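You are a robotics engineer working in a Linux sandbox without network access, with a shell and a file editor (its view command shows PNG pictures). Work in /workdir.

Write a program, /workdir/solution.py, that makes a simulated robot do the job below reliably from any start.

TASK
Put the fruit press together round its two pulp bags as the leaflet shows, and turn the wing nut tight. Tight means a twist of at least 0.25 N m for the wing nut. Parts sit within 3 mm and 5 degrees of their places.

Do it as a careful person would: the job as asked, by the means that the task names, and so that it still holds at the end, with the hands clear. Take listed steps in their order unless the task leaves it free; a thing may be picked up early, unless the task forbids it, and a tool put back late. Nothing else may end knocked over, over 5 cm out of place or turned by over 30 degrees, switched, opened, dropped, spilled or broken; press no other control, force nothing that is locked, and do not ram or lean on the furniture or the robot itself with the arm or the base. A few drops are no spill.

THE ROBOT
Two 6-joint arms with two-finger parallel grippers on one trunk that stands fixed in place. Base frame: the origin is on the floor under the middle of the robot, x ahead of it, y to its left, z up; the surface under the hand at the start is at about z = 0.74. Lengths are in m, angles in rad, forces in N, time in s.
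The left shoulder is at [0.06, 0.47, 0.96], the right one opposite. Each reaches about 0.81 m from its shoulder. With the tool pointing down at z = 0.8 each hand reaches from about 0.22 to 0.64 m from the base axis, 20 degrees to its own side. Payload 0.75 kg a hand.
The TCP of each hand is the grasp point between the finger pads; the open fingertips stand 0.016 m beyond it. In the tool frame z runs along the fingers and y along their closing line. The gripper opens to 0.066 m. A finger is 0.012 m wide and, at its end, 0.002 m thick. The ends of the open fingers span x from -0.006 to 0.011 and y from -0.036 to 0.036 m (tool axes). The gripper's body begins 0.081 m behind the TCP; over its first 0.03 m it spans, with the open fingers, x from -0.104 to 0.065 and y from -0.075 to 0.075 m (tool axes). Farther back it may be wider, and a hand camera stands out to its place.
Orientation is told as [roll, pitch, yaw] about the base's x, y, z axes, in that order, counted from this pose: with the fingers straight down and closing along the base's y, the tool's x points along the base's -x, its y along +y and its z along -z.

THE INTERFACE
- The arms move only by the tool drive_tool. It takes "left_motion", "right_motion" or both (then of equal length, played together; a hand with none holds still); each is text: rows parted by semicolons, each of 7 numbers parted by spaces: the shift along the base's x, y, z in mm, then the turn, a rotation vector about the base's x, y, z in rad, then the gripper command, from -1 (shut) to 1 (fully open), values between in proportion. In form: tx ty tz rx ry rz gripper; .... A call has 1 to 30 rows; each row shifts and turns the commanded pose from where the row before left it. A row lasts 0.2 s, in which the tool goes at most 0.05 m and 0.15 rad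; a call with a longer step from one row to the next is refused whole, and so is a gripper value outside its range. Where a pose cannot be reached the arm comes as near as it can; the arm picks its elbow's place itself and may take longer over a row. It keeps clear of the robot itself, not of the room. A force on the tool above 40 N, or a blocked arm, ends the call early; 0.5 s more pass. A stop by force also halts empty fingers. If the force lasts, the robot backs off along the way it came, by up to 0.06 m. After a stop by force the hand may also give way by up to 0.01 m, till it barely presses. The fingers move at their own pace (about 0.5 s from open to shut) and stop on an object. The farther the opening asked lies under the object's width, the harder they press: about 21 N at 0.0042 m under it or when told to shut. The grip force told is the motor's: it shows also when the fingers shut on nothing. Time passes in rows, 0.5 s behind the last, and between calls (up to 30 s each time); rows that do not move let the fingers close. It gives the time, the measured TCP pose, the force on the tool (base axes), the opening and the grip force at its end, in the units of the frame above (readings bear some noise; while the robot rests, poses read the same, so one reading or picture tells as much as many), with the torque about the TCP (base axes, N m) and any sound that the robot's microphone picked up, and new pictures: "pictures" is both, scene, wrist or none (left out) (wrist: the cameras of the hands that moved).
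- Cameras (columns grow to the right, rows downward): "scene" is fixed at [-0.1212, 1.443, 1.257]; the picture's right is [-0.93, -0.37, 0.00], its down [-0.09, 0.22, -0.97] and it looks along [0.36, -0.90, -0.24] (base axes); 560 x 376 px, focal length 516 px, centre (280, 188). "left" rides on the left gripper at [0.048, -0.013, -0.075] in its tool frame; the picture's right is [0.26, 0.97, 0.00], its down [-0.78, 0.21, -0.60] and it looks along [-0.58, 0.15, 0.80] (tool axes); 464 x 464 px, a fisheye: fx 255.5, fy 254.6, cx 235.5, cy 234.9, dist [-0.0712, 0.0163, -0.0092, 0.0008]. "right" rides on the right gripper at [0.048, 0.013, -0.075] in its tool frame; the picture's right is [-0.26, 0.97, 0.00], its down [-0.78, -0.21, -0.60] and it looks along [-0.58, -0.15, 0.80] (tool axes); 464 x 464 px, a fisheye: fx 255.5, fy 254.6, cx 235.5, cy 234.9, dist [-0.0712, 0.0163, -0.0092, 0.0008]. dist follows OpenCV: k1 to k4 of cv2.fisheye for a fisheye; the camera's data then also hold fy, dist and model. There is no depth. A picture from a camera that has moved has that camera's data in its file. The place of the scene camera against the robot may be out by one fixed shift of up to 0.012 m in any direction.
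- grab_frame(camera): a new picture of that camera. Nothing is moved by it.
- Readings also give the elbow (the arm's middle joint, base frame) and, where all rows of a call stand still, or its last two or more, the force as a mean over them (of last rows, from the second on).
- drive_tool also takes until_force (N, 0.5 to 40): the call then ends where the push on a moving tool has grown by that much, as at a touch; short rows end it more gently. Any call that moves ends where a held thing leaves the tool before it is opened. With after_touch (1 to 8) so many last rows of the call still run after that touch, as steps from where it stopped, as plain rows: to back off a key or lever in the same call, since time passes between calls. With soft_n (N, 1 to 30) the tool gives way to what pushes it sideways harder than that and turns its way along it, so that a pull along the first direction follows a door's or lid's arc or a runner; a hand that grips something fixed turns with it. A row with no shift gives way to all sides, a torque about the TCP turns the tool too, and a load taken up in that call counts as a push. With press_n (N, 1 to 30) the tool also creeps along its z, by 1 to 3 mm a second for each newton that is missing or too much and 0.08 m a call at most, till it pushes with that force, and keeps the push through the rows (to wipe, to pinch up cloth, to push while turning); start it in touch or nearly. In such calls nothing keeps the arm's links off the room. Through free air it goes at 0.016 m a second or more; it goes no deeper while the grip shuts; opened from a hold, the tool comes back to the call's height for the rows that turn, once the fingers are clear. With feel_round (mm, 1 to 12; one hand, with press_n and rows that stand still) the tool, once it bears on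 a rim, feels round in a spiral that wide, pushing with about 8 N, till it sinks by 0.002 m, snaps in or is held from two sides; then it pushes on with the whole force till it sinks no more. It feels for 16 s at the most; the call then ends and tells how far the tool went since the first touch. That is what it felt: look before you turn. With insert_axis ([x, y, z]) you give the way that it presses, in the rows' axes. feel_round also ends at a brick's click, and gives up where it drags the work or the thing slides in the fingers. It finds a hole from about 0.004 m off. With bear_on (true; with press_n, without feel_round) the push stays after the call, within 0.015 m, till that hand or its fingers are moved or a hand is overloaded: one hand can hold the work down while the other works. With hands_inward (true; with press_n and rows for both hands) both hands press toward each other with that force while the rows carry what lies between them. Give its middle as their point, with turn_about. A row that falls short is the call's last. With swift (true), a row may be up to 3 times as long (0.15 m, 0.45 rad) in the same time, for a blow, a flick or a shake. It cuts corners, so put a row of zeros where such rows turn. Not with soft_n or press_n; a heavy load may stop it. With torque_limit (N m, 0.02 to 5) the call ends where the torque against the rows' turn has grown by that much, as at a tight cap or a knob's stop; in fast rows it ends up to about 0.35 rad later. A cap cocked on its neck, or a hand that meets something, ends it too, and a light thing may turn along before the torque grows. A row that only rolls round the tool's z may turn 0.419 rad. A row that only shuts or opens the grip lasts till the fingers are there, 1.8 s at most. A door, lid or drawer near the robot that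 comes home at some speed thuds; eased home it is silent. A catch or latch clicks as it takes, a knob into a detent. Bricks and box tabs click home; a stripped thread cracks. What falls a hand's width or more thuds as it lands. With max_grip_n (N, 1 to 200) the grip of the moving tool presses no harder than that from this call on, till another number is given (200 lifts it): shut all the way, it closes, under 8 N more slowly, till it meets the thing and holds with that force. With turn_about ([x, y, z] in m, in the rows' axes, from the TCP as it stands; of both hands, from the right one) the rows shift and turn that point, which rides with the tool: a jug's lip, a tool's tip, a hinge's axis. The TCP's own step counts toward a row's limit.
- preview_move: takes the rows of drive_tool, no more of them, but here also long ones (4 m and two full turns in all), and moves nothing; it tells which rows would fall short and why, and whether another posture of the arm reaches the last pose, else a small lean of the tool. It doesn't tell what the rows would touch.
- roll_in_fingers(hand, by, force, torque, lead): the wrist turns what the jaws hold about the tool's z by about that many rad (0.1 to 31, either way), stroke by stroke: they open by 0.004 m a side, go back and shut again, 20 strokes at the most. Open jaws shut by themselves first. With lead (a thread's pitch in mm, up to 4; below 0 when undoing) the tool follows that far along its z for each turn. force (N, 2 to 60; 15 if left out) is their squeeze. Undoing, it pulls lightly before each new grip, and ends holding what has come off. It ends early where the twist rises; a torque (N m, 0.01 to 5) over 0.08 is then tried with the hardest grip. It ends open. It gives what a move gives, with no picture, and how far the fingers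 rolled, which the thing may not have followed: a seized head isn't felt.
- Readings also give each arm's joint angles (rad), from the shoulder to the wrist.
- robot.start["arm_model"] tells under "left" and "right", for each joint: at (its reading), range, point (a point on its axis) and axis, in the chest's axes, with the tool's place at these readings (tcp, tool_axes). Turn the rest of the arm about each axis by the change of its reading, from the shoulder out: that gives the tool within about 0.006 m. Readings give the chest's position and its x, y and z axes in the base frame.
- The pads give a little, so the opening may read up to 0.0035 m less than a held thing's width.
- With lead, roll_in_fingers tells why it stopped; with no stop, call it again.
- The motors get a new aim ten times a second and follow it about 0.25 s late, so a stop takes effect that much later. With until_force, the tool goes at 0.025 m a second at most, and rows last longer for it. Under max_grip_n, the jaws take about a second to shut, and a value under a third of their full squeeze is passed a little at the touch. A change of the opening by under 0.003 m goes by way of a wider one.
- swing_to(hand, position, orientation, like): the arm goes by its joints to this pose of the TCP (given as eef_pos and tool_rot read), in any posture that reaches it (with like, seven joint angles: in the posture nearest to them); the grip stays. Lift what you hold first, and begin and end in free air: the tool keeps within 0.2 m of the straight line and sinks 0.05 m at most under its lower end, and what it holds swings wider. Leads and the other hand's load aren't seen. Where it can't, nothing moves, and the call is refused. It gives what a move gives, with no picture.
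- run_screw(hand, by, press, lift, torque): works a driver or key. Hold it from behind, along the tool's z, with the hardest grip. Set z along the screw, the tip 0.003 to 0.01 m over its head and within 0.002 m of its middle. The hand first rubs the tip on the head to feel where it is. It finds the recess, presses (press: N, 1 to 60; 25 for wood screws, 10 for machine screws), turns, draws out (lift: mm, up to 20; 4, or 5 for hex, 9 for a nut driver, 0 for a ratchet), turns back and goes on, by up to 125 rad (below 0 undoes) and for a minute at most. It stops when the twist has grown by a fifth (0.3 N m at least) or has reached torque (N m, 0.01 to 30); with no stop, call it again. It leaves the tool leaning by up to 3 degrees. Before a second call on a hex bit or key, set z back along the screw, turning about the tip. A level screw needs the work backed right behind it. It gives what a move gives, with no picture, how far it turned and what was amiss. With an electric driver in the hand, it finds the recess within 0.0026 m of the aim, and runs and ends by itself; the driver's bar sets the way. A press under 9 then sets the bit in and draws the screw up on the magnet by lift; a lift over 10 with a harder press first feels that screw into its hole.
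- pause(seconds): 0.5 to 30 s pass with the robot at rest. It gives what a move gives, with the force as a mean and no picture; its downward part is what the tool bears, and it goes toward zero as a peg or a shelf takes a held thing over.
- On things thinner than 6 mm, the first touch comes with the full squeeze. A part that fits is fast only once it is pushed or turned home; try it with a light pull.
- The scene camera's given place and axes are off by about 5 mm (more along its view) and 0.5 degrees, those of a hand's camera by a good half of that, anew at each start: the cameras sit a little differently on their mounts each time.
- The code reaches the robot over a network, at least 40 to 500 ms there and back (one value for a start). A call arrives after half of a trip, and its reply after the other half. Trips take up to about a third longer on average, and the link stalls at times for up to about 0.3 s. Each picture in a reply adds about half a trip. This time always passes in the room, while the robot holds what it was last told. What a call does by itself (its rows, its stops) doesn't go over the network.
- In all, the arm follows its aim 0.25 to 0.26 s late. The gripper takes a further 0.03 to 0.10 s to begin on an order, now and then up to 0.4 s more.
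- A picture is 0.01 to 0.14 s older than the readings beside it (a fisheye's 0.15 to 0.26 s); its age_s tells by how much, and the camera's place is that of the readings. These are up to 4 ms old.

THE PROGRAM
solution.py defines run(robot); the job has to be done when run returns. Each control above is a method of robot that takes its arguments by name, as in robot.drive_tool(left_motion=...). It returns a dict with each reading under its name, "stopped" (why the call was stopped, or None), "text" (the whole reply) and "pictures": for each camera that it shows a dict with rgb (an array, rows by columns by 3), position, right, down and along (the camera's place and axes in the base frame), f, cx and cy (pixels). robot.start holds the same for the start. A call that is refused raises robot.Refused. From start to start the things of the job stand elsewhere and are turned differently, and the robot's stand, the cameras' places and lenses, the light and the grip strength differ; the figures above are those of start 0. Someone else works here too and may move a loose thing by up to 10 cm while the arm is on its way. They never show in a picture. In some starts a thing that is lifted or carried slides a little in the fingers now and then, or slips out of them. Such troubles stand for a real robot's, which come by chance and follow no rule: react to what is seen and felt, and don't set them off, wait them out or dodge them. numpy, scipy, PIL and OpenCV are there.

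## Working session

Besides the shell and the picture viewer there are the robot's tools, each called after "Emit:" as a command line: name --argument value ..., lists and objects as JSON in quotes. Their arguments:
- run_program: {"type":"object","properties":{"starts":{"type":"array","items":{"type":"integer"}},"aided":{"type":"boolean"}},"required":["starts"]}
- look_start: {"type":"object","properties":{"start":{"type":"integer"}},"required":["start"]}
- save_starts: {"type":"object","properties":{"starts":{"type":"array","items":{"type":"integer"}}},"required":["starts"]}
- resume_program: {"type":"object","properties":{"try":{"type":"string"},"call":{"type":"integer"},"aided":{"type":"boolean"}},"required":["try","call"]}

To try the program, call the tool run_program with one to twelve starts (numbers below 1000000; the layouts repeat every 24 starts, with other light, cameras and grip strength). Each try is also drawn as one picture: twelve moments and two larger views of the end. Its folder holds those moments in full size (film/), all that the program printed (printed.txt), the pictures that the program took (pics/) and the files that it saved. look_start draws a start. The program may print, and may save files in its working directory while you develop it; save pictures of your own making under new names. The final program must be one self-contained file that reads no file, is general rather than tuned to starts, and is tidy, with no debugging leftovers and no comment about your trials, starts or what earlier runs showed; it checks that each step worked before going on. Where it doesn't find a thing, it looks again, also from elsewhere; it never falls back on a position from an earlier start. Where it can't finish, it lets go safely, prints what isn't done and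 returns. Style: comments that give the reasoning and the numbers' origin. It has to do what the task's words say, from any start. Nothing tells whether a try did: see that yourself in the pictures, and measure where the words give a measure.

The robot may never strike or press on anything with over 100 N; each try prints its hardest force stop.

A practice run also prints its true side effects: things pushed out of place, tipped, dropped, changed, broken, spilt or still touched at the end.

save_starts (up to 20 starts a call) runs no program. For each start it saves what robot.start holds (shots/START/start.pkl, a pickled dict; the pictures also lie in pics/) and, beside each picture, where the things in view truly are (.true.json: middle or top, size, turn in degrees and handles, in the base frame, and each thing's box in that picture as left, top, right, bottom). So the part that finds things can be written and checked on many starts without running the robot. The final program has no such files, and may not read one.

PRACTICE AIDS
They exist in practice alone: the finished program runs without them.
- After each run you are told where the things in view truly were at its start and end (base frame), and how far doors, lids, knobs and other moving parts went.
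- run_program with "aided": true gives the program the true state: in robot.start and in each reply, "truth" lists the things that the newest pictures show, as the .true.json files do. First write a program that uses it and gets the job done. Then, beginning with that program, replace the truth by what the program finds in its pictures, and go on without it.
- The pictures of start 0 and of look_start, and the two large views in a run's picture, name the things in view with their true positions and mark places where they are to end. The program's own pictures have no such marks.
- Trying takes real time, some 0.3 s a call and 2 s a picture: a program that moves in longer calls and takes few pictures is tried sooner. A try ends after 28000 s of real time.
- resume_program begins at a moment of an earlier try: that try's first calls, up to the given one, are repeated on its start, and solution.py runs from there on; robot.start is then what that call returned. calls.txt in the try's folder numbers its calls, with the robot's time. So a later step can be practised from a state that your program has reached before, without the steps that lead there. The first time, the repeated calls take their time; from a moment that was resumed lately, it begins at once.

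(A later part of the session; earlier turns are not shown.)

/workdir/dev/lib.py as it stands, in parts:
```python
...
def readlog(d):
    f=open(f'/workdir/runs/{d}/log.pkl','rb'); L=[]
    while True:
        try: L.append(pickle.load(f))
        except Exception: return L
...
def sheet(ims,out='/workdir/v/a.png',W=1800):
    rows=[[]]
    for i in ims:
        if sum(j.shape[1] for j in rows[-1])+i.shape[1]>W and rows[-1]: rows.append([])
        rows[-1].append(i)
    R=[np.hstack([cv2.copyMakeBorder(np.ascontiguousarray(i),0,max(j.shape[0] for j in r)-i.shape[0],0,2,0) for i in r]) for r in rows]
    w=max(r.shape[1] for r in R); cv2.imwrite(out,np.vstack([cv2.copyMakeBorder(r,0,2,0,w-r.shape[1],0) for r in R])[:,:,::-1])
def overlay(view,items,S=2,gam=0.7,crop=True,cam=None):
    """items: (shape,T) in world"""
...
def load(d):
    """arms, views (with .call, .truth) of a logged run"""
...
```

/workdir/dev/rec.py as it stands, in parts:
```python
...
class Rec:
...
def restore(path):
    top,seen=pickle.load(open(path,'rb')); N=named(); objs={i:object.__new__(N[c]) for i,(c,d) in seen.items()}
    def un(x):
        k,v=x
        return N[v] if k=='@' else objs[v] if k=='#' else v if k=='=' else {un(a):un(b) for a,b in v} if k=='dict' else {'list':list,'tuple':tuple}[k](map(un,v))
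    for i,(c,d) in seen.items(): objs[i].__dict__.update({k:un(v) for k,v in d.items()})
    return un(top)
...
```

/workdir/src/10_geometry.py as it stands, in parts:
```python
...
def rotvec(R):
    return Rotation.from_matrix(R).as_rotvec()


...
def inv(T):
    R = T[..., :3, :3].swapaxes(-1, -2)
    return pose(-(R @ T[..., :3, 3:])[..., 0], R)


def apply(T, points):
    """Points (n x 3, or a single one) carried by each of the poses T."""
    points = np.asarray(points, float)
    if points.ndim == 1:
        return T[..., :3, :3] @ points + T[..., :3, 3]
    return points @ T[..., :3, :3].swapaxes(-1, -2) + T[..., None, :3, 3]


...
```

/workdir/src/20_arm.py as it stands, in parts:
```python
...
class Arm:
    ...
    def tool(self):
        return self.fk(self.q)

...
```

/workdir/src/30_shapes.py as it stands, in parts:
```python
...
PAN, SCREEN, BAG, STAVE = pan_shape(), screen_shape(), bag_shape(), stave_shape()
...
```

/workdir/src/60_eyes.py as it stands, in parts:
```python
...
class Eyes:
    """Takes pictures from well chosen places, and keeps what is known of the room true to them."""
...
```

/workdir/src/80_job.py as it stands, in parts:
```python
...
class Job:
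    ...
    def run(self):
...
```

```bash
cd /workdir; cat dev/lib.py; for s in 2 17 20; do echo == $s; grep -v "^[0-9]* pan " runs/013_start$s/notes.txt | cut -c1-170 | head -130; done
```

```text
import glob,pickle,sys,time,json,os
for _f in sorted(glob.glob('/workdir/src/*.py')): exec(compile(open(_f).read(),_f,'exec'))
exec(compile(open('/workdir/dev/rec.py').read(),'rec.py','exec'))
np.set_printoptions(suppress=True,linewidth=190,precision=4)
def readlog(d):
    f=open(f'/workdir/runs/{d}/log.pkl','rb'); L=[]
    while True:
        try: L.append(pickle.load(f))
        except Exception: return L
class Dummy:
    def __init__(s,start): s.start=start
def sheet(ims,out='/workdir/v/a.png',W=1800):
    rows=[[]]
    for i in ims:
        if sum(j.shape[1] for j in rows[-1])+i.shape[1]>W and rows[-1]: rows.append([])
        rows[-1].append(i)
    R=[np.hstack([cv2.copyMakeBorder(np.ascontiguousarray(i),0,max(j.shape[0] for j in r)-i.shape[0],0,2,0) for i in r]) for r in rows]
    w=max(r.shape[1] for r in R); cv2.imwrite(out,np.vstack([cv2.copyMakeBorder(r,0,2,0,w-r.shape[1],0) for r in R])[:,:,::-1])
def overlay(view,items,S=2,gam=0.7,crop=True,cam=None):
    """items: (shape,T) in world"""
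    im=cv2.resize((255*(view.image/255.)**gam).astype(np.uint8),None,fx=S,fy=S,interpolation=cv2.INTER_CUBIC); U=[np.zeros((0,2))]
    for sh,T in items:
        s=Sight(view,view.camera if cam is None else cam,Solids()); u=(s.pixels(apply(T,s.visible(sh,T)[:,0]))+.5)*S-.5; U.append(u)
        for p in u: cv2.circle(im,(int(p[0]*16),int(p[1]*16)),14,(0,255,255),-1,cv2.LINE_AA,4)
    U=np.vstack(U)
    if crop and len(U):
        U=np.clip(U,0,464*S); lo=np.maximum(U.min(0)-25,0).astype(int); hi=(U.max(0)+25).astype(int); im=im[lo[1]:hi[1],lo[0]:hi[0]]
    return np.ascontiguousarray(im[::-1,::-1])
def tune(fn,par,groups,widths=(3,2,2,1.5,1.5,1,1,.8,.8),pd=.003,verbose=True):
    """groups: [[sights,T,doubt]]; fits shape parameters (dict) and poses together"""
    keys=list(par); p0=np.array([par[k] for k in keys],float); p=p0.copy(); n=len(keys); T0=[g[1] for g in groups]
    for width in widths:
        shapes=[fn(**dict(zip(keys,p+1e-5*e))) for e in np.vstack([np.zeros(n),np.eye(n)])]; data=[]
        for sights,T,doubt in groups:
            F=[]
            for s in sights:
                eye=apply(inv(T),s.eye); O=[sh.outline(eye) for sh in shapes]; e=O[0]; W=apply(T,e[:,0])
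                ok=s.view.shows(s.pixels(W))&~shapes[0].solids.hide(eye,e[:,0])&~s.screens.hide(s.eye,W,skin=-.0005)
                if ok.sum()<5: continue
                J,wh,st=s.measure(e[ok],T,max(3,int(2.5*width)))
                Jp=np.stack([(((o[ok,0]-e[ok,0])/1e-5@T[:3,:3].T)*J[:,:3]).sum(1) for o in O[1:]],1)
                F.append((J,Jp,wh,st))
            data.append([np.concatenate(x) for x in zip(*F)] if F else None)
        dp=np.zeros(n); X=np.zeros((len(groups),6))
        for it in range(5):
            H=np.eye(n)/pd**2; g=-(p+dp-p0)/pd**2; keep=[]
            for i,(d,(sg,T,doubt)) in enumerate(zip(data,groups)):
                if d is None: keep.append(None); continue
                J,Jp,wh,st=d; off=wh-(J@X[i]+Jp@dp)[:,None]; pull=st**2*np.exp(-.5*(off/width)**2); tot=pull.sum(1); w=tot/(tot+.003)/width**2; r=(pull*off).sum(1)/(tot+1e-12)
                P=np.linalg.inv(doubt); A=J.T@(J*w[:,None])+P; B=J.T@(Jp*w[:,None]); a=J.T@(w*r)-P@(gap(T,T0[i])+X[i]); Ai=np.linalg.inv(A)
                H+=Jp.T@(Jp*w[:,None])-B.T@Ai@B; g+=Jp.T@(w*r)-B.T@Ai@a; keep.append((Ai,B,a))
            st_=np.linalg.solve(H,g); dp+=st_
            for i,k in enumerate(keep):
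                if k: X[i]+=k[0]@(k[2]-k[1]@st_)
        p+=dp
        for i,g_ in enumerate(groups): g_[1]=nudged(g_[1],X[i])
    if verbose: print(' '.join('%s=%.4f(%.1f)'%(k,v,s*1e3) for k,v,s in zip(keys,p,np.sqrt(np.diag(np.linalg.inv(H))))))
    return dict(zip(keys,p))
def load(d):
    """arms, views (with .call, .truth) of a logged run"""
    L=readlog(d); st=L[0][2]; arms=[Arm(Dummy(st),h) for h in('left','right')]; V=[]
    for a in arms: find_mount(a,st['pictures'][a.side])
    for i,(n,kw,r) in enumerate(L[1:],1):
        if n=='grab_frame':
            if kw['camera']=='scene': continue
            a=arms[kw['camera']=='right']; v=View(a,r['pictures'][a.side]); v.call=i; v.truth=r.get('truth'); V.append(v)
        elif 'left_eef_pos' in r:
            for a in arms: a.take(r)
    return arms,V
SH={s.name:s for s in (SCREEN,BAG,STAVE,HOOP,PLATE,WASHER,NUT)}; SH['press pan']=PAN
def true_pose(t):
    """(shape, level pose) from a truth entry; the tilt's direction is not told"""
    s=SH[t['name']]; yaw=(t['yaw']+{PAN:-90,BAG:90,STAVE:90,HOOP:-90}.get(s,0))*DEG
    c={PAN:(.0155,0,.1),BAG:(.0275,0,.04),STAVE:(0,0,.055),HOOP:(0,0,.0205),SCREEN:(0,0,.011),PLATE:(0,0,.025),WASHER:(0,0,.003),NUT:(0,0,.018)}[s]
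    return s,pose(np.array(t['centre'])-rz(yaw)@c,rz(yaw))
def truth_of(k):
    T={}
    for f in ('scene','left','right'):
        for t in json.load(open(f'/workdir/shots/{k%24}/pics/000_{f}.true.json'))['things']:
            if t['name'] in SH: T[(t['name'],*t['centre'])]=t
    return list(T.values())
def labelled(k,LAB={}):
    if not LAB: LAB.update(pickle.load(open('/workdir/dev/lab.pkl','rb')))
    arms,V=load(f'012_start{k}')
    for a,(o,m) in zip(arms,LAB[k]['cal']): a.offset,a.mount=o,m
    S=dict(SH,pan=PAN)
    return arms,V,[Thing(S[n],T) for n,T,e,t in LAB[k]['things']]
PAL=np.array([(0,0,0),(60,60,60),(255,255,255),(240,220,170),(120,80,40),(255,150,0),(0,160,0),(255,0,0),(255,100,255),(255,255,0),(120,200,255)],np.uint8)
def culprit(room,arm,q):
    b,r=arm_balls(arm,q,max(arm.opening,arm.grip)); n=len(b); w=()
    if arm.load: b=np.vstack([b,apply(arm.fk(q)@arm.load[1],arm.load[0].shape.skin)]); r=np.r_[r,np.zeros(len(b)-n)]; w=[arm.load[0]]
    d=room.distance(b,w)-r; i=d.argmin(); o=min((t for t in room.things if t not in w),key=lambda t:t.shape.bulk.distance(apply(inv(t.T),b[i:i+1]))[0])
    return '%.1fmm %s%d at %s near %s'%(d[i]*1e3,'load' if i>=n else 'ball',i,b[i].round(3),o.shape.name)
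== 2
68 stock ((stave 0.561) (stave 0.532) (stave 0.536) (stave 0.457) (stave 0.492) (stave 0.438) (stave 0.43) (stave 0.28) (p bag 0.535)) ()
74 stock ((stave 0.446) (stave 0.505) (p bag 0.506) (stave 0.485) (stave 0.459) (stave 0.438) (stave 0.417) (stave 0.341)) ()
76 stock ((stave 0.522) (p bag 0.507) (stave 0.479) (stave 0.437) (stave 0.444) (stave 0.386) (stave 0.37) (stave 0.275)) ()
76 checkpoint found t 159.2
76 target [-0.180 0.010 0.000] 0.114 0.5 0.55 0.05
79 pick pulp bag left 36 0.85 0.875 110 [-0.113 0.740 0.961] 0.0103
82 miss [-0.8 0.4 -0.3 2.5 5.1 2.2]
83 down [-0.8 0.4 0.5 2.6 5.0 1.5]
84 down [-0.6 0.1 -0.4 1.9 6.0 1.6]
85 shut 0.0389 0.039 [-0.7 -0.0 -0.4 6.2 2.5 -0.4]
88 held 0.84 92 [0.6 -1.4 -1.3 -5.5 -3.5 0.6]
88 put pulp bag left False 0 0
91 held 0.651 91 [-2.4 -0.8 1.3 15.6 -18.5 15.2]
92 miss [0.2 0.3 0.9 2.6 1.0 2.4]
93 down 0 [-1.6 -0.2 -1.5 -0.1 3.7 3.6] (-1.0 -0.6 5.9)
94 held 0.756 80 [-2.9 -0.6 1.6 12.4 -39.6 12.6]
94 seat [4.0 2.0 -0.2 20.7 -39.6 -16.5]
96 target [-0.180 0.010 0.000] 0.0541 0.5 0.55 0.05
96 drag left 0.916
101 rim 0.0044 [-0.2 1.4 -0.8 5.0 9.4 9.2]
102 pulled 0.009 [-36.2 -6.2 -3.2 29.1 33.3 -79.0] (18.8 -9.1 -10.8)
110 target [0.000 0.000 0.000] -0.0668 0.5 0.616 0.045
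110 checkpoint drain screen t 226.8
110 next drain screen [1.2] [1.2] 0
114 pick drain screen right 15 0.862 0.758 106 [0.8 -0.2 2.2] 0.00613
117 miss [-1.2 0.3 1.1 6.2 2.0 -0.2]
118 miss [-1.2 -0.0 1.0 5.2 2.8 1.3]
119 miss [-1.2 -0.1 0.9 3.9 1.3 1.3]
120 miss [-0.4 -0.8 -0.1 2.8 -4.3 -0.8]
121 down [0.4 0.2 -1.6 3.1 -4.6 -1.1]
122 down [0.9 -0.0 -1.7 2.3 -5.9 0.3]
123 shut 0.0219 0.022 [0.6 -0.3 -1.4 -1.6 -5.2 -1.0]
126 held 0.827 82 [-0.1 -0.1 -0.2 -1.0 0.3 0.9]
126 put drain screen right True 0.35 0.004
129 held 0.779 82 [-0.1 0.1 0.4 -1.0 14.1 1.3]
130 miss [0.1 -0.1 1.1 10.2 5.5 -4.1]
131 down 0.151 [-0.1 0.6 2.0 8.7 4.1 0.6] (1.1 2.9 2.7)
132 down 0.0155 [1.1 1.9 4.8 11.3 -3.6 1.1] (-7.1 -7.7 2.9)
133 down 0.004 [-0.5 0.4 0.9 11.0 -0.1 -0.9] (-7.6 -11.0 5.1)
134 held 0.513 86 [2.1 0.8 -2.5 -3.7 29.7 4.0]
134 seat [0.3 -3.8 -0.8 -41.2 0.1 1.0]
136 checkpoint pulp bag t 275.4
136 next pulp bag [0.463 0.858] [1.7 2.1] 1
139 pick pulp bag left 48 0.685 0.798 100 [-2.4 -0.1 0.1] 0.0121
142 miss [-0.1 -1.1 -1.4 -2.6 3.4 0.9]
143 down [-0.6 -0.9 -1.7 -2.4 3.3 3.2]
144 down [-0.4 -1.0 -1.6 -2.3 3.3 3.3]
145 shut 0.0465 0.047 [-0.5 -1.0 -1.3 -2.1 5.3 1.4]
148 held 0.705 94 [-0.5 0.9 -0.1 -2.6 -11.7 5.6]
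148 put pulp bag left True 0 0
152 held 0.657 94 [0.8 -0.6 -1.1 6.2 8.3 9.4]
153 miss [1.1 -3.7 4.4 -3.9 -0.8 5.5]
154 miss [-0.7 -1.5 1.6 1.0 0.9 -2.4]
155 miss [0.1 0.0 -0.5 9.4 -0.5 -6.8]
156 down 0.0162 [-1.5 1.6 -6.0 17.1 6.3 -5.6] (-0.4 1.4 6.3)
158 held 0.635 95 [0.8 -0.9 -1.1 14.6 -10.5 13.3]
159 miss [0.5 -4.5 1.8 -8.6 -3.3 5.5]
160 miss [0.1 -1.5 1.3 -0.1 0.2 -1.3]
161 miss [-1.1 -0.2 0.6 5.8 4.0 -1.6]
162 miss [-0.6 0.2 0.5 7.0 1.4 -2.7]
163 down 0.0162 [-1.3 2.3 -6.6 14.6 1.8 -8.7] (-0.9 1.3 8.6)
165 held 0.569 92 [6.1 1.0 -4.9 -7.5 42.5 26.3]
166 miss [1.7 -2.6 1.9 -3.4 -3.9 0.9]
167 miss [0.8 -1.6 1.4 0.1 0.0 2.2]
168 miss [0.7 -1.5 1.3 0.1 0.0 2.2]
169 miss [0.6 -1.5 1.3 0.1 0.0 2.2]
171 down 0.0162 [-0.9 -0.7 -9.4 11.6 8.1 1.5] (-4.5 6.9 15.9)
173 held 0.557 92 [7.2 1.0 -5.2 -9.8 63.9 27.1]
174 miss [-2.5 -6.7 -0.3 -11.7 2.7 1.6]
175 miss [-2.5 -6.6 -0.3 -10.1 3.7 4.6]
176 miss [-2.6 -6.2 -0.4 -7.7 3.1 5.3]
177 miss [-4.5 -3.9 -1.5 8.9 1.7 -7.7]
179 down 0.0162 [-7.0 -0.2 -13.5 32.6 3.8 -19.2] (-7.5 21.9 25.6)
180 Traceback (most recent call last):
  File "solution.py", line 1859, in run
    try: job.run()
         ~~~~~~~^^
  File "solution.py", line 1801, in run
    self.fit_next(shape)
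    ~~~~~~~~~~~~~^^^^^^^
  File "solution.py", line 1788, in fit_next
    hands.bring(things[partners[first]], seats[first], stops)
    ~~~~~~~~~~~^^^^^^^^^^^^^^^^^^^^^^^^^^^^^^^^^^^^^^^^^^^^^^
  File "solution.py", line 1649, in bring
    self.carry(thing, place)
    ~~~~~~~~~~^^^^^^^^^^^^^^
  File "solution.py", line 1615, in carry
    self.put(self.room.arms[arm], place)
    ~~~~~~~~^^^^^^^^^^^^^^^^^^^^^^^^^^^^
  File "solution.py", line 1600, in put
    raise Trouble("the %s does not go into its place" % shape.name)
<run_path>.Trouble: the pulp bag does not go into its place

== 17
70 stock ((stave 0.494) (stave 0.449) (stave 0.443) (stave 0.45) (stave 0.394) (stave 0.32) (stave 0.304) (stave 0.258) (p bag 0.585) (p bag 0.476) (plate 0.502) ( hoop 0
80 stock ((p bag 0.542) (plate 0.501) (creen 0.589) (stave 0.553) (stave 0.509) (stave 0.467) (stave 0.508) (stave 0.524) (stave 0.454) (stave 0.438) (stave 0.419) (p bag
80 checkpoint found t 184.7
80 target [-0.195 -0.030 0.000] 0.233 0.587 0.495 0.04
80 drag right 0.262
87 rim 0.0059 [0.4 -1.6 -0.1 -7.9 6.7 1.3]
88 pulled 0.0056 [-37.0 9.1 -5.3 -18.2 39.8 58.6] (20.5 7.2 -3.8)
96 target [0.000 0.000 0.000] 0.141 0.62 0.504 0.045
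96 checkpoint drain screen t 238.5
96 next drain screen [1.2] [1.2] 0
100 pick drain screen right 15 0.878 0.875 112 [-0.5 -0.4 -2.7] 0.017
103 miss [-0.1 0.9 0.7 4.4 3.6 -6.3]
104 down [-0.4 0.9 1.0 4.9 1.7 -3.8]
105 down [-0.6 0.8 1.0 3.4 2.4 -5.0]
106 shut 0.0221 0.022 [-1.0 0.6 0.9 2.2 4.9 -5.0]
109 held 0.817 78 [0.3 0.3 -0.3 5.7 -28.8 -6.6]
109 put drain screen right True 0.6 0.012
113 held 0.774 78 [0.4 0.2 -0.2 -2.5 11.3 2.5]
114 miss [1.6 0.5 0.1 -4.5 -13.2 -11.1]
115 miss [1.0 0.0 1.2 -7.9 -7.0 0.8]
116 miss [0.5 -0.2 1.2 -7.3 -6.2 -0.2]
117 down 0.151 [0.0 0.5 0.9 -9.7 0.9 -4.0] (-0.2 1.5 2.4)
118 down 0.0155 [1.7 -1.4 1.4 -6.9 -2.1 -6.0] (-3.4 -4.4 2.3)
119 down 0.012 [1.7 -1.5 0.5 -8.2 -1.7 -7.7] (-2.7 -5.0 2.2)
120 held 0.667 79 [-0.9 -0.1 0.6 -1.0 0.6 1.1]
120 seat [-0.8 0.9 -0.3 9.8 1.5 7.7]
122 checkpoint pulp bag t 292.0
122 next pulp bag [1.1 0.5] [2.3 1.7] 0
125 pick pulp bag left 0 0.739 0.875 110 [-0.0 0.5 1.3] 0.00441
128 miss [0.6 0.5 -1.6 0.4 3.5 -2.6]
129 down [-0.0 0.2 -1.8 -1.0 5.5 -4.0]
130 down [0.2 -0.2 -1.2 -2.0 5.5 -6.8]
131 shut 0.0464 0.047 [0.3 -0.8 -1.3 1.1 4.4 -5.5]
134 held 0.697 95 [-0.3 -1.2 -0.5 -3.4 0.4 -6.8]
134 put pulp bag left True 0 0
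139 held 0.742 94 [0.4 0.1 -0.5 -3.8 2.9 -8.1]
140 miss [0.0 -2.4 3.7 -10.1 0.6 -0.8]
141 miss [0.2 -1.0 3.2 -4.2 0.4 -3.0]
142 miss [-0.0 -0.8 2.5 -4.1 0.4 -2.9]
143 miss [1.8 -0.5 2.0 -2.9 -2.5 5.2]
145 down 0.0162 [-0.6 2.3 -5.5 10.1 3.7 -1.2] (1.7 -0.9 3.5)
147 held 0.742 97 [-0.4 -0.8 0.9 17.4 -3.3 5.0]
148 miss [-0.1 -1.5 2.6 -6.2 -0.4 1.5]
149 miss [1.2 -1.0 2.6 -4.3 -5.1 2.2]
150 miss [-0.6 -0.4 1.6 -2.2 2.3 0.3]
151 miss [1.3 -0.3 1.7 -1.4 -4.3 -0.2]
153 down 0.0162 [-1.1 0.8 -5.1 7.7 4.9 -4.7] (2.7 -2.7 5.2)
155 held 0.687 97 [0.5 0.8 -0.5 -14.3 4.1 -4.8]
156 miss [2.7 -1.1 4.6 -8.4 -3.2 -0.3]
157 miss [0.3 0.4 0.4 -5.9 3.2 3.6]
158 down 0.0162 [0.1 -0.3 1.2 -5.9 6.2 2.4] (-1.0 -0.3 -0.5)
159 down 0 [-0.5 0.6 -2.7 -0.0 7.0 -0.2] (2.1 -4.5 4.6)
160 held 0.733 96 [0.1 0.0 0.1 -0.3 -3.0 -6.2]
160 seat [0.5 -0.5 2.6 -3.0 -5.2 6.1]
162 checkpoint pulp bag t 354.5
162 next pulp bag [1.7] [1.7] 0
162 relay pulp bag 1.7 1.7
165 pick pulp bag left 48 0.707 0.952 107 [-0.2 -0.5 1.0] 0.0179
168 miss [-0.2 0.2 -1.3 6.4 -1.7 -0.3]
169 down [-0.8 0.3 -1.3 3.6 0.9 -0.7]
170 down [-1.3 0.5 -1.3 4.3 -0.6 -0.9]
171 shut 0.0464 0.047 [-1.4 0.3 -0.9 4.2 1.3 -0.3]
174 held 0.661 94 [-0.7 2.3 0.3 -14.6 0.3 -11.4]
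174 put pulp bag left True 1.2 0.024
178 held 0.644 94 [1.1 -0.7 -1.5 13.6 14.3 0.5]
179 miss [-1.0 -1.7 6.3 -9.6 -5.8 -4.8]
180 miss [-0.9 -2.1 4.6 -9.6 -3.9 -3.4]
181 miss [0.9 -1.3 1.9 -5.5 -10.6 1.3]
182 miss [-0.1 0.5 -0.5 1.6 -4.3 0.7]
183 down 0.024 [0.4 -1.6 3.7 -2.5 -4.1 -2.1] (-1.9 3.6 -3.0)
184 held 0.663 94 [-0.3 0.4 0.7 -4.6 1.9 -5.5]
184 seat [-0.0 1.0 -4.2 4.3 1.7 8.8]
186 checkpoint stave t 396.5
186 next stave [0.0 0.1 5.0 5.0 0.5 0.1 0.0 0.0] [0.0 0.1 inf inf 1.6 0.1 0.0 0.0] 3
186 relay stave inf 0.0113
189 pick stave left 3 0.897 0.652 84 [-0.3 1.5 0.2] 0.0206
192 miss [0.6 -0.5 -1.6 -1.9 3.0 -5.6]
193 down [0.4 -0.4 -2.3 -1.4 3.1 -8.0]
194 down [0.5 -0.5 -2.1 -1.5 2.3 -6.4]
195 shut 0.0077 0.009 [1.0 -0.5 -1.7 -0.4 1.4 -3.3]
198 held 0.693 57 [6.9 -1.8 -4.0 6.2 56.5 -55.5]
198 put stave left True 0 0
202 held 0.707 57 [8.0 -2.8 -5.0 25.5 83.0 -26.7]
203 miss [3.0 0.9 -0.8 -0.6 1.9 0.7]
204 miss [2.9 1.2 -0.9 1.5 1.7 2.6]
205 miss [2.8 0.8 -1.0 -0.5 1.9 2.7]
206 miss [1.4 1.3 -1.2 -0.1 4.7 3.7]
208 down 0.0155 [0.1 6.7 -10.7 17.9 14.0 1.5] (0.4 -3.9 12.9)
210 held 0.586 65 [3.6 -3.0 -3.3 16.6 14.3 -31.9]
211 miss [1.2 1.3 -3.2 4.7 3.0 -4.0]
212 miss [1.4 1.6 -3.2 5.3 4.8 4.3]
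213 miss [1.1 2.1 -3.1 7.5 6.4 3.5]
214 miss [1.2 2.3 -3.1 6.3 6.6 -0.5]
216 down 0.0155 [0.6 9.1 -13.2 27.9 16.5 0.3] (0.8 -5.5 16.2)
218 held 0.628 65 [5.1 -0.2 -4.5 -19.4 15.8 -32.7]
219 miss [1.7 1.8 -4.8 5.7 1.4 -4.7]
220 miss [1.0 3.7 -4.4 12.0 5.9 2.9]
221 miss [1.0 3.8 -4.3 12.0 5.9 2.9]
222 miss [1.1 3.8 -4.3 12.0 5.9 2.9]
224 down 0.0155 [0.5 7.2 -14.9 22.7 15.2 1.7] (2.1 -6.4 17.6)
226 held 0.556 65 [2.2 -0.5 -1.4 9.8 27.9 5.0]
227 miss [2.5 1.5 -4.5 -1.8 2.0 2.1]
228 miss [1.4 3.0 -4.3 5.9 5.2 0.8]
229 miss [1.3 3.4 -4.3 7.9 4.9 0.7]
230 miss [1.3 3.1 -4.2 6.2 7.1 0.9]
232 down 0.0155 [1.1 8.9 -13.9 22.1 15.3 4.4] (0 -3.7 16.3)
233 Traceback (most recent call last):
  File "solution.py", line 1859, in run
    try: job.run()
         ~~~~~~~^^
  File "solution.py", line 1801, in run
    self.fit_next(shape)
    ~~~~~~~~~~~~~^^^^^^^
  File "solution.py", line 1788, in fit_next
    hands.bring(things[partners[first]], seats[first], stops)
    ~~~~~~~~~~~^^^^^^^^^^^^^^^^^^^^^^^^^^^^^^^^^^^^^^^^^^^^^^
  File "solution.py", line 1648, in bring
    self.carry(thing, stop)
    ~~~~~~~~~~^^^^^^^^^^^^^
  File "solution.py", line 1615, in carry
    self.put(self.room.arms[arm], place)
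    ~~~~~~~~^^^^^^^^^^^^^^^^^^^^^^^^^^^^
  File "solution.py", line 1600, in put
    raise Trouble("the %s does not go into its place" % shape.name)
<run_path>.Trouble: the stave does not go into its place

== 20
70 stock ((stave 0.597) (stave 0.573) (stave 0.572) (stave 0.54) (stave 0.416) (stave 0.256)) (stave)
81 stock ((stave 0.434) (stave 0.567) (stave 0.507) (stave 0.589) (stave 0.5) (stave 0.398) (stave 0.222)) ()
84 stock ((stave 0.505) (stave 0.508) (stave 0.563) (p bag 0.564) (stave 0.466) (stave 0.427) (stave 0.386) (stave 0.352)) ()
84 checkpoint found t 179.1
84 target [-0.180 -0.005 0.000] 0.211 0.579 0.508 0.035
84 drag right 0.393
91 rim 0.0059 [0.6 -3.2 0.3 -5.8 3.7 3.3]
92 pulled 0.0062 [-39.6 11.1 -2.3 -10.2 36.4 70.4] (20.5 5.3 -4.7)
100 target [-0.045 0.025 0.000] 0.172 0.578 0.507 0.035
100 drag left 0
107 rim 0.0055 [-1.7 -0.5 0.5 5.6 6.8 8.4]
108 pulled 0.0057 [-27.9 -0.2 -0.5 33.4 36.8 -16.0] (16.2 -17.6 -9.2)
116 target [-0.025 0.005 0.000] 0.157 0.574 0.509 0.035
116 drag left 0.131
122 rim 0.0046 [-1.6 0.5 -0.6 7.6 4.6 -9.7]
123 pulled 0.004 [-25.6 -0.7 -1.0 26.2 30.1 -30.7] (15.0 -18.1 -8.9)
131 target [-0.020 0.000 0.000] 0.163 0.578 0.509 0.035
131 drag right 0.262
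138 rim 0.0059 [-0.2 -1.8 0.5 -5.5 4.0 4.0]
139 pulled 0.0053 [-19.8 1.3 0.3 -18.2 15.9 40.8] (12.4 13.5 -8.9)
147 target [-0.020 0.000 0.000] 0.165 0.579 0.507 0.035
147 drag right 0.262
153 rim 0.0057 [-0.5 -1.0 0.2 -6.9 4.3 4.8]
154 pulled 0.0053 [-20.1 -0.1 0.1 -20.3 15.1 38.6] (12.9 13.3 -8.7)
162 target [-0.020 0.000 0.000] 0.164 0.579 0.507 0.035
162 drag right 0.262
168 rim 0.0057 [-0.5 -1.8 -0.0 -3.9 4.4 -1.3]
169 pulled 0.0051 [-20.2 1.3 -0.2 -16.9 17.2 37.4] (12.4 12.6 -8.0)
177 target [-0.020 0.005 0.000] 0.158 0.576 0.51 0.035
177 drag left 0.131
184 rim 0.0055 [-1.1 1.5 1.4 8.1 3.9 -6.1]
185 pulled 0.0044 [-20.7 0.4 1.2 22.1 23.4 -35.5] (12.4 -18.2 -6.8)
193 target [-0.015 0.000 0.000] 0.163 0.579 0.51 0.035
193 drag right 0.262
200 rim 0.0062 [-0.1 -1.9 -0.5 -2.5 1.8 -1.1]
201 pulled 0.0055 [-14.7 -1.1 -0.8 -14.0 16.9 28.6] (10.0 11.4 -9.5)
209 checkpoint drain screen t 436.3
209 next drain screen [1.2] [1.2] 0
213 pick drain screen right 9 0.849 0.849 113 [0.036 -0.247 0.047] 0.00708
216 miss [1.3 -0.3 0.9 5.3 1.3 -12.3]
217 miss [-1.6 -0.1 0.3 3.4 11.9 -2.2]
218 miss [-0.7 -0.5 -0.2 2.8 4.5 0.8]
219 down [-1.9 -0.1 -1.4 5.9 2.5 3.0]
220 down [-2.0 -0.2 -2.0 6.7 4.9 3.9]
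221 shut 0.0222 0.022 [-2.1 -0.3 -2.0 4.2 4.9 2.1]
224 held 0.927 76 [-0.3 0.4 -0.7 -0.6 -13.2 -0.3]
224 put drain screen right True 0.727 0.012
227 held 0.846 75 [0.1 -0.1 -0.3 1.8 -30.4 -1.2]
228 miss [-1.2 2.0 -0.6 0.3 9.6 -2.2]
229 miss [1.3 0.9 1.8 4.3 2.6 -4.1]
230 miss [-0.4 -0.3 0.5 -1.4 6.8 1.1]
231 down 0.151 [-1.0 -2.9 -8.2 -15.7 9.7 6.5] (1.7 0.2 7.8)
233 held 0.876 75 [-0.0 0.0 0.0 0.1 3.4 -0.1]
234 miss [0.7 0.2 2.3 4.4 5.1 -2.1]
235 miss [0.6 0.1 2.0 4.2 6.8 -7.0]
236 down 0.151 [-0.4 0.9 -4.5 -6.7 7.7 1.7] (-0.2 -1.1 8.6)
238 held 0.849 75 [-0.011 -0.007 0.005 -0.514 0.204 0.339]
239 miss [-0.8 1.0 0.1 2.8 3.9 0.0]
240 miss [-0.3 0.8 0.2 3.1 1.4 0.4]
241 miss [-0.2 0.7 0.0 3.1 1.4 0.4]
242 miss [-0.2 0.7 -0.1 2.1 1.2 0.4]
244 down 0.151 [-0.5 0.2 -5.3 -9.4 8.0 -3.1] (-2.9 -5.3 7.8)
246 held 0.877 75 [0.0 -0.0 -0.0 1.5 0.9 -1.0]
247 miss [-0.6 2.2 1.4 3.8 3.9 2.8]
248 miss [-1.1 0.5 0.1 0.1 8.4 0.1]
249 miss [-0.3 0.0 -0.4 -3.4 5.4 -3.5]
250 down 0.151 [-0.7 -0.1 -5.5 -9.9 4.5 0.5] (0 -2.5 9.3)
251 Traceback (most recent call last):
  File "solution.py", line 1859, in run
    try: job.run()
         ~~~~~~~^^
  File "solution.py", line 1801, in run
    self.fit_next(shape)
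    ~~~~~~~~~~~~~^^^^^^^
  File "solution.py", line 1788, in fit_next
    hands.bring(things[partners[first]], seats[first], stops)
    ~~~~~~~~~~~^^^^^^^^^^^^^^^^^^^^^^^^^^^^^^^^^^^^^^^^^^^^^^
  File "solution.py", line 1649, in bring
    self.carry(thing, place)
    ~~~~~~~~~~^^^^^^^^^^^^^^
  File "solution.py", line 1615, in carry
    self.put(self.room.arms[arm], place)
    ~~~~~~~~^^^^^^^^^^^^^^^^^^^^^^^^^^^^
  File "solution.py", line 1600, in put
    raise Trouble("the %s does not go into its place" % shape.name)
<run_path>.Trouble: the drain screen does not go into its place
```

```bash
cd /workdir; cat > dev/t.py <<'E'
exec(open('dev/lib.py').read())
arms,V=load('013_start17')
ims=[cv2.resize(v.image[::-1,::-1],None,fx=1.25,fy=1.25,interpolation=cv2.INTER_CUBIC) for v in V if v.call in (189,198,201,202,210,218,226)]
print([v.call for v in V if v.call>185])
sheet(ims)
E
python dev/t.py; python -c "
import json;print(json.load(open('/workdir/shots/1/pics/000_scene.true.json'))['things'][:4])"
```

```text
[189, 198, 202, 210, 218, 226]
[{'name': 'press pan', 'centre': [0.494, -0.039, 0.84], 'size': [0.21, 0.241, 0.2], 'yaw': -91.0, 'tilt': 0, 'foot_top_z': [0.74, 0.94], 'box': [245, 126, 345, 225]}, {'name': 'drain screen', 'centre': [0.367, -0.238, 0.761], 'size': [0.105, 0.105, 0.022], 'yaw': 85.0, 'tilt': 0, 'foot_top_z': [0.75, 0.772], 'box': [236, 241, 290, 273]}, {'name': 'pulp bag', 'centre': [0.31, 0.062, 0.783], 'size': [0.103, 0.049, 0.08], 'yaw': 101.0, 'tilt': 8, 'foot_top_z': [0.737, 0.83], 'box': [199, 158, 229, 202]}, {'name': 'pulp bag', 'centre': [0.413, 0.255, 0.79], 'size': [0.103, 0.049, 0.08], 'yaw': 103.0, 'tilt': 0, 'foot_top_z': [0.75, 0.83], 'box': [227, 129, 252, 165]}]
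```

View /workdir/v/a.png

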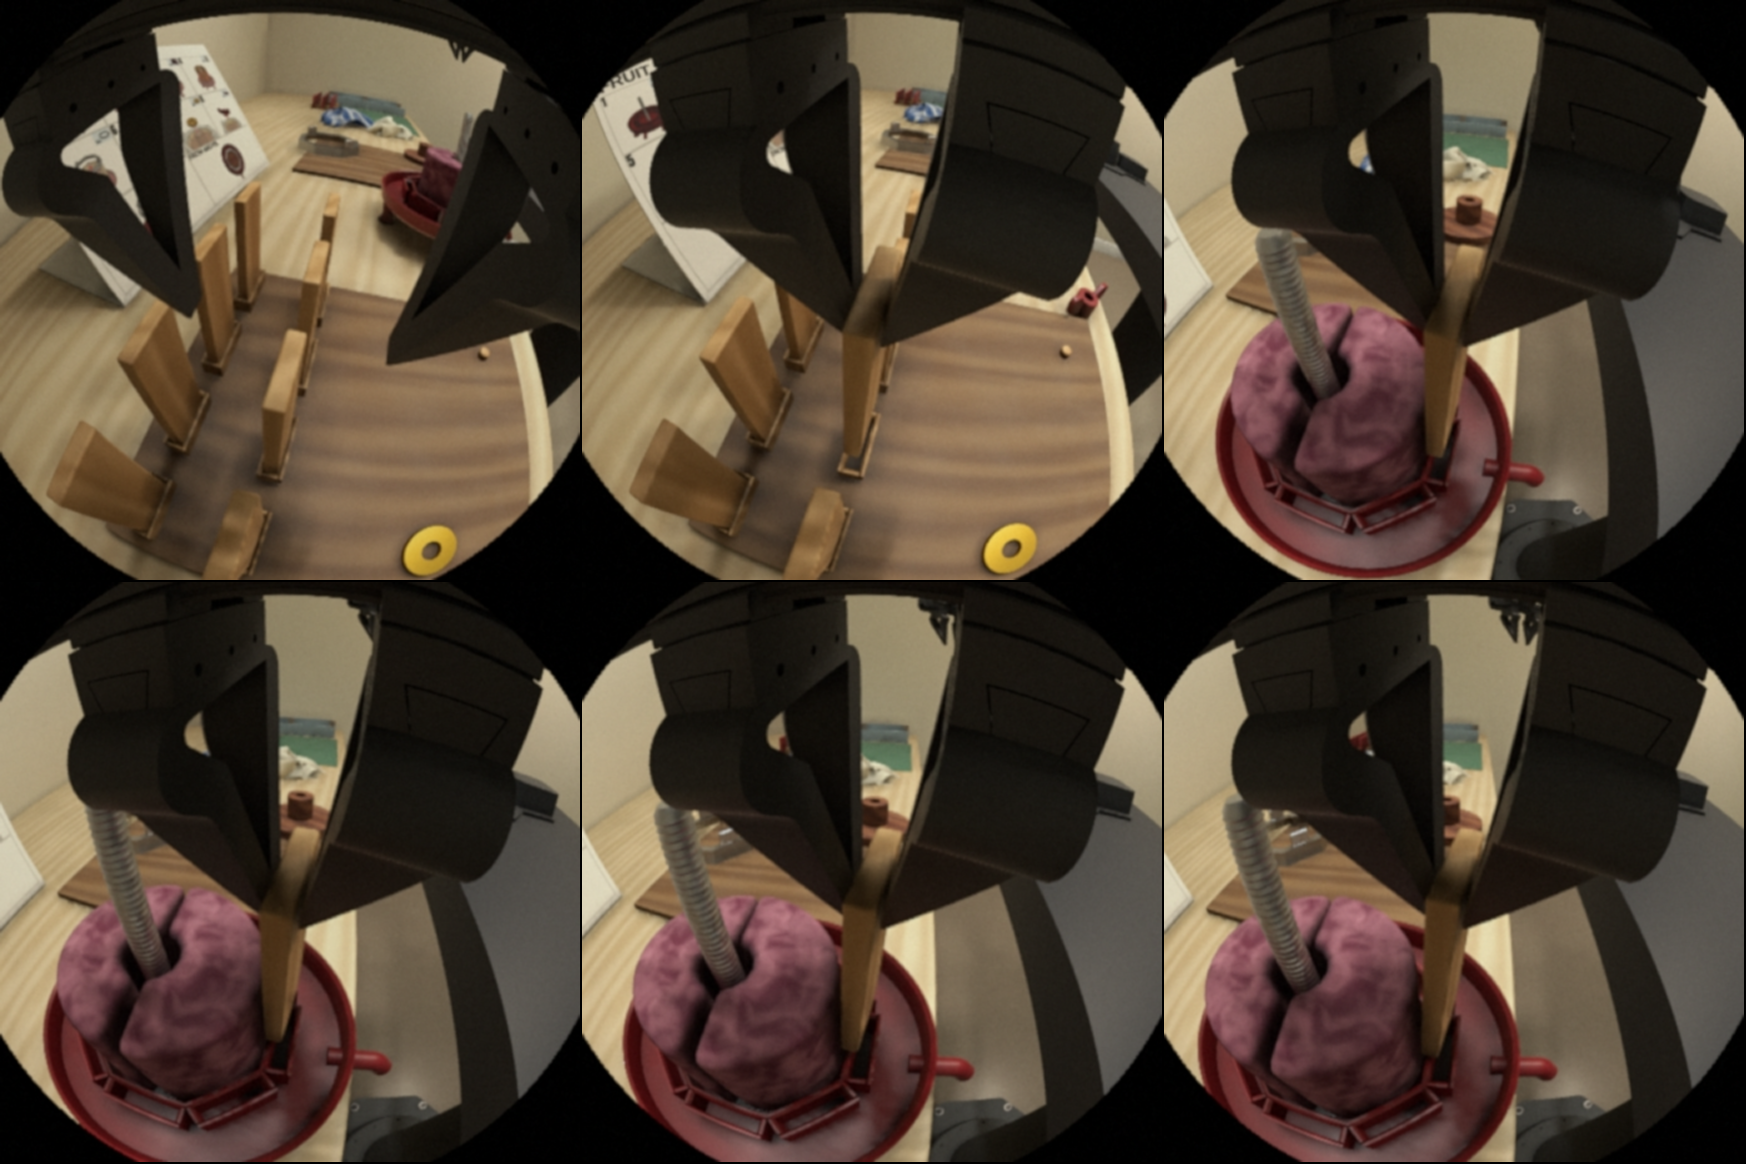

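```bash
cd /workdir; cat >> dev/lib.py <<'E'
class Replay:
    """plays a run's logged replies back, from call n on"""
    def __init__(s,d,n):
        s.L=readlog(d); s.first=int(open(f'/workdir/runs/{d}/notes.txt').read().split()[0]) if s.L[0][2].get('t',0)>1 else 0
        s.start=s.L[0][2]; s.n=n; s.t=0; s.o=sys.stdout; s.Refused=KeyError; Rec.me=s
    def __getattr__(s,name):
        def call(**kw):
            s.n+=1
            if s.n-s.first>=len(s.L): raise EOFError
            nm,k,r=s.L[s.n-s.first]
            if nm!=name: raise EOFError((s.n,nm,name))
            return r
        return call
def replay(d,n):
    Replay(d,n); return restore(f'/workdir/runs/{d}/state_{n}.pkl')
E
cat > dev/t.py <<'E'
exec(open('dev/lib.py').read())
checkpoint=lambda *a:None
job=replay('013_start17',186); ims=[]
o=Eyes.in_hand
def ih(self,view,*a):
    th,h=view.arm.load; A=overlay(view,[(th.shape,h)],4,cam=view.arm.mount); r=o(self,view,*a)
    ims.extend([A,overlay(view,[(th.shape,view.arm.load[1])],4,cam=view.arm.mount)]); return r
Eyes.in_hand=ih
try: job.run()
except Exception as e: print(repr(e))
sheet(ims[:6])
E
python dev/t.py | grep -v miss
```

```text
186 next stave [0.0 0.1 5.0 5.0 0.5 0.1 0.0 0.0] [0.0 0.1 inf inf 1.6 0.1 0.0 0.0] 3
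186 relay stave inf 0.0113
189 pick stave left 3 0.897 0.652 84 [-0.3 1.5 0.2] 0.0206
193 down [0.4 -0.4 -2.3 -1.4 3.1 -8.0]
194 down [0.5 -0.5 -2.1 -1.5 2.3 -6.4]
195 shut 0.0077 0.009 [1.0 -0.5 -1.7 -0.4 1.4 -3.3]
198 held 0.693 57 [6.9 -1.8 -4.0 6.2 56.5 -55.5]
198 put stave left True 0 0
202 held 0.707 57 [8.0 -2.8 -5.0 25.5 83.0 -26.7]
202 pan 0.719 406 [0.8 0.2 0.4 -0.3 -3.7 -0.7]
208 down 0.0155 [0.1 6.7 -10.7 17.9 14.0 1.5] (0.4 -3.9 12.9)
210 held 0.586 65 [3.6 -3.0 -3.3 16.6 14.3 -31.9]
210 pan 0.74 356 [0.3 0.2 0.2 -0.7 -1.8 1.3]
216 down 0.0155 [0.6 9.1 -13.2 27.9 16.5 0.3] (0.8 -5.5 16.2)
218 held 0.628 65 [5.1 -0.2 -4.5 -19.4 15.8 -32.7]
218 pan 0.677 345 [0.1 0.1 0.3 -0.3 -2.4 0.8]
224 down 0.0155 [0.5 7.2 -14.9 22.7 15.2 1.7] (2.1 -6.4 17.6)
226 held 0.556 65 [2.2 -0.5 -1.4 9.8 27.9 5.0]
226 pan 0.714 333 [0.182 -0.204 0.167 -0.777 -0.667 -0.849]
232 down 0.0155 [1.1 8.9 -13.9 22.1 15.3 4.4] (0 -3.7 16.3)
Trouble('the stave does not go into its place')
```

View /workdir/v/a.png

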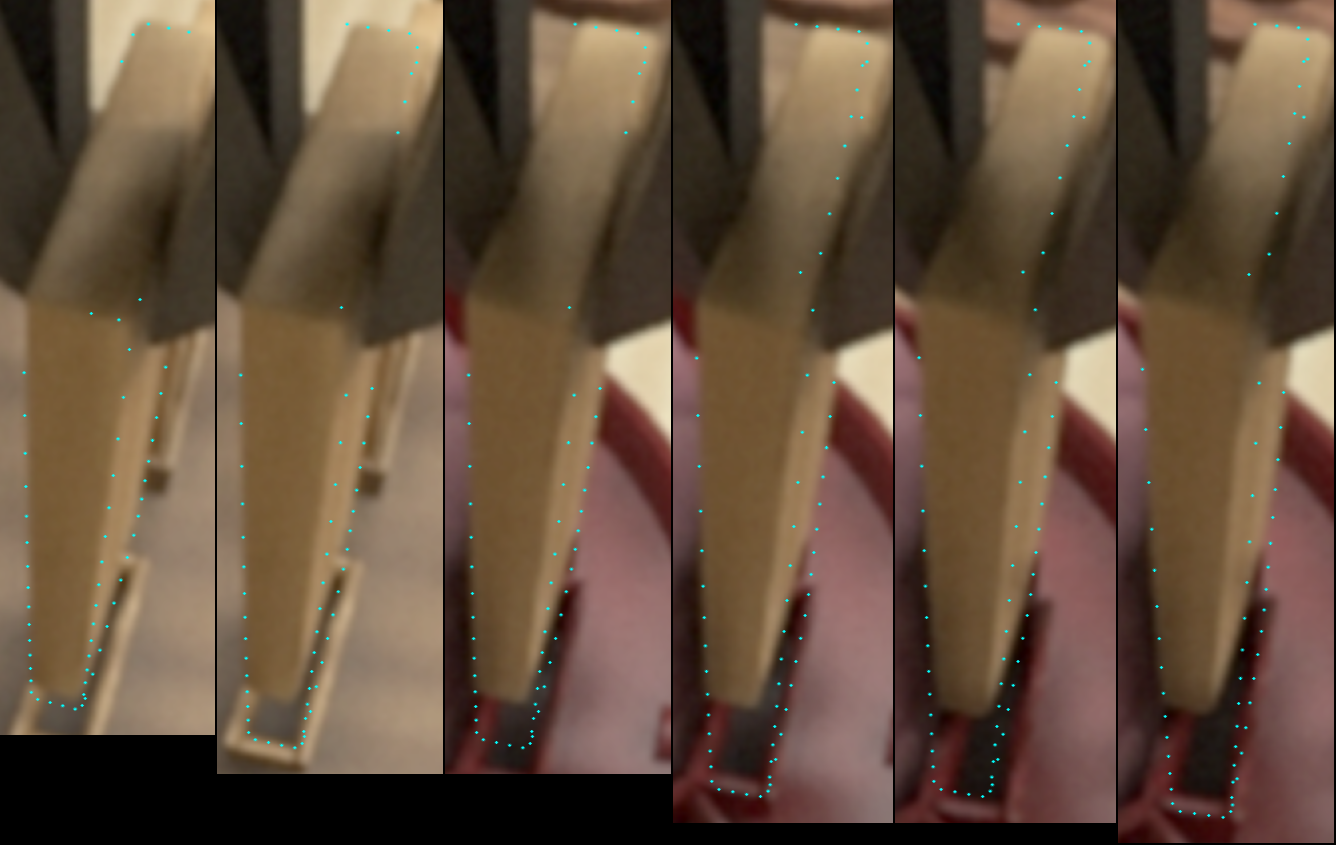

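```bash
cd /workdir; cat > dev/t.py <<'E'
exec(open('dev/lib.py').read())
checkpoint=lambda *a:None
job=replay('013_start20',209); ims=[]
o=Eyes.sight_pan
def sp(self,view):
    r=o(self,view); th,h=view.arm.load
    print('rel',apply(inv(r)@view.arm.tool@h,[0,0,0])*1e3, rotvec((inv(r)@view.arm.tool@h)[:3,:3]), self.pan.T[:3,3])
    ims.append(overlay(view,[(th.shape,view.arm.tool@h),(PAN,r)],3)); return r
Eyes.sight_pan=sp
try: job.run()
except Exception as e: print(repr(e))
sheet(ims[:2])
E
python dev/t.py | grep -v miss; grep -i "press pan\|screen" runs/013_start20/*.txt | grep -v notes| cut -c1-300 | head
```

```text
209 target [-0.015 0.000 0.000] 0.163 0.579 0.509 0.035
209 drag right 0.262
EOFError((212, 'drive_tool', 'grab_frame'))
runs/013_start20/printed.txt:FAILED 251 Trouble('the drain screen does not go into its place')Traceback (most recent call last):
  File "/workdir/dev/t.py", line 12, in <module>
    sheet(ims[:2])
    ~~~~~^^^^^^^^^
  File "<string>", line 17, in sheet
    return _nx.concatenate(arrs, 1, dtype=dtype, casting=casting)
           ~~~~~~~~~~~~~~~^^^^^^^^^^^^^^^^^^^^^^^^^^^^^^^^^^^^^^^
ValueError: need at least one array to concatenate
```

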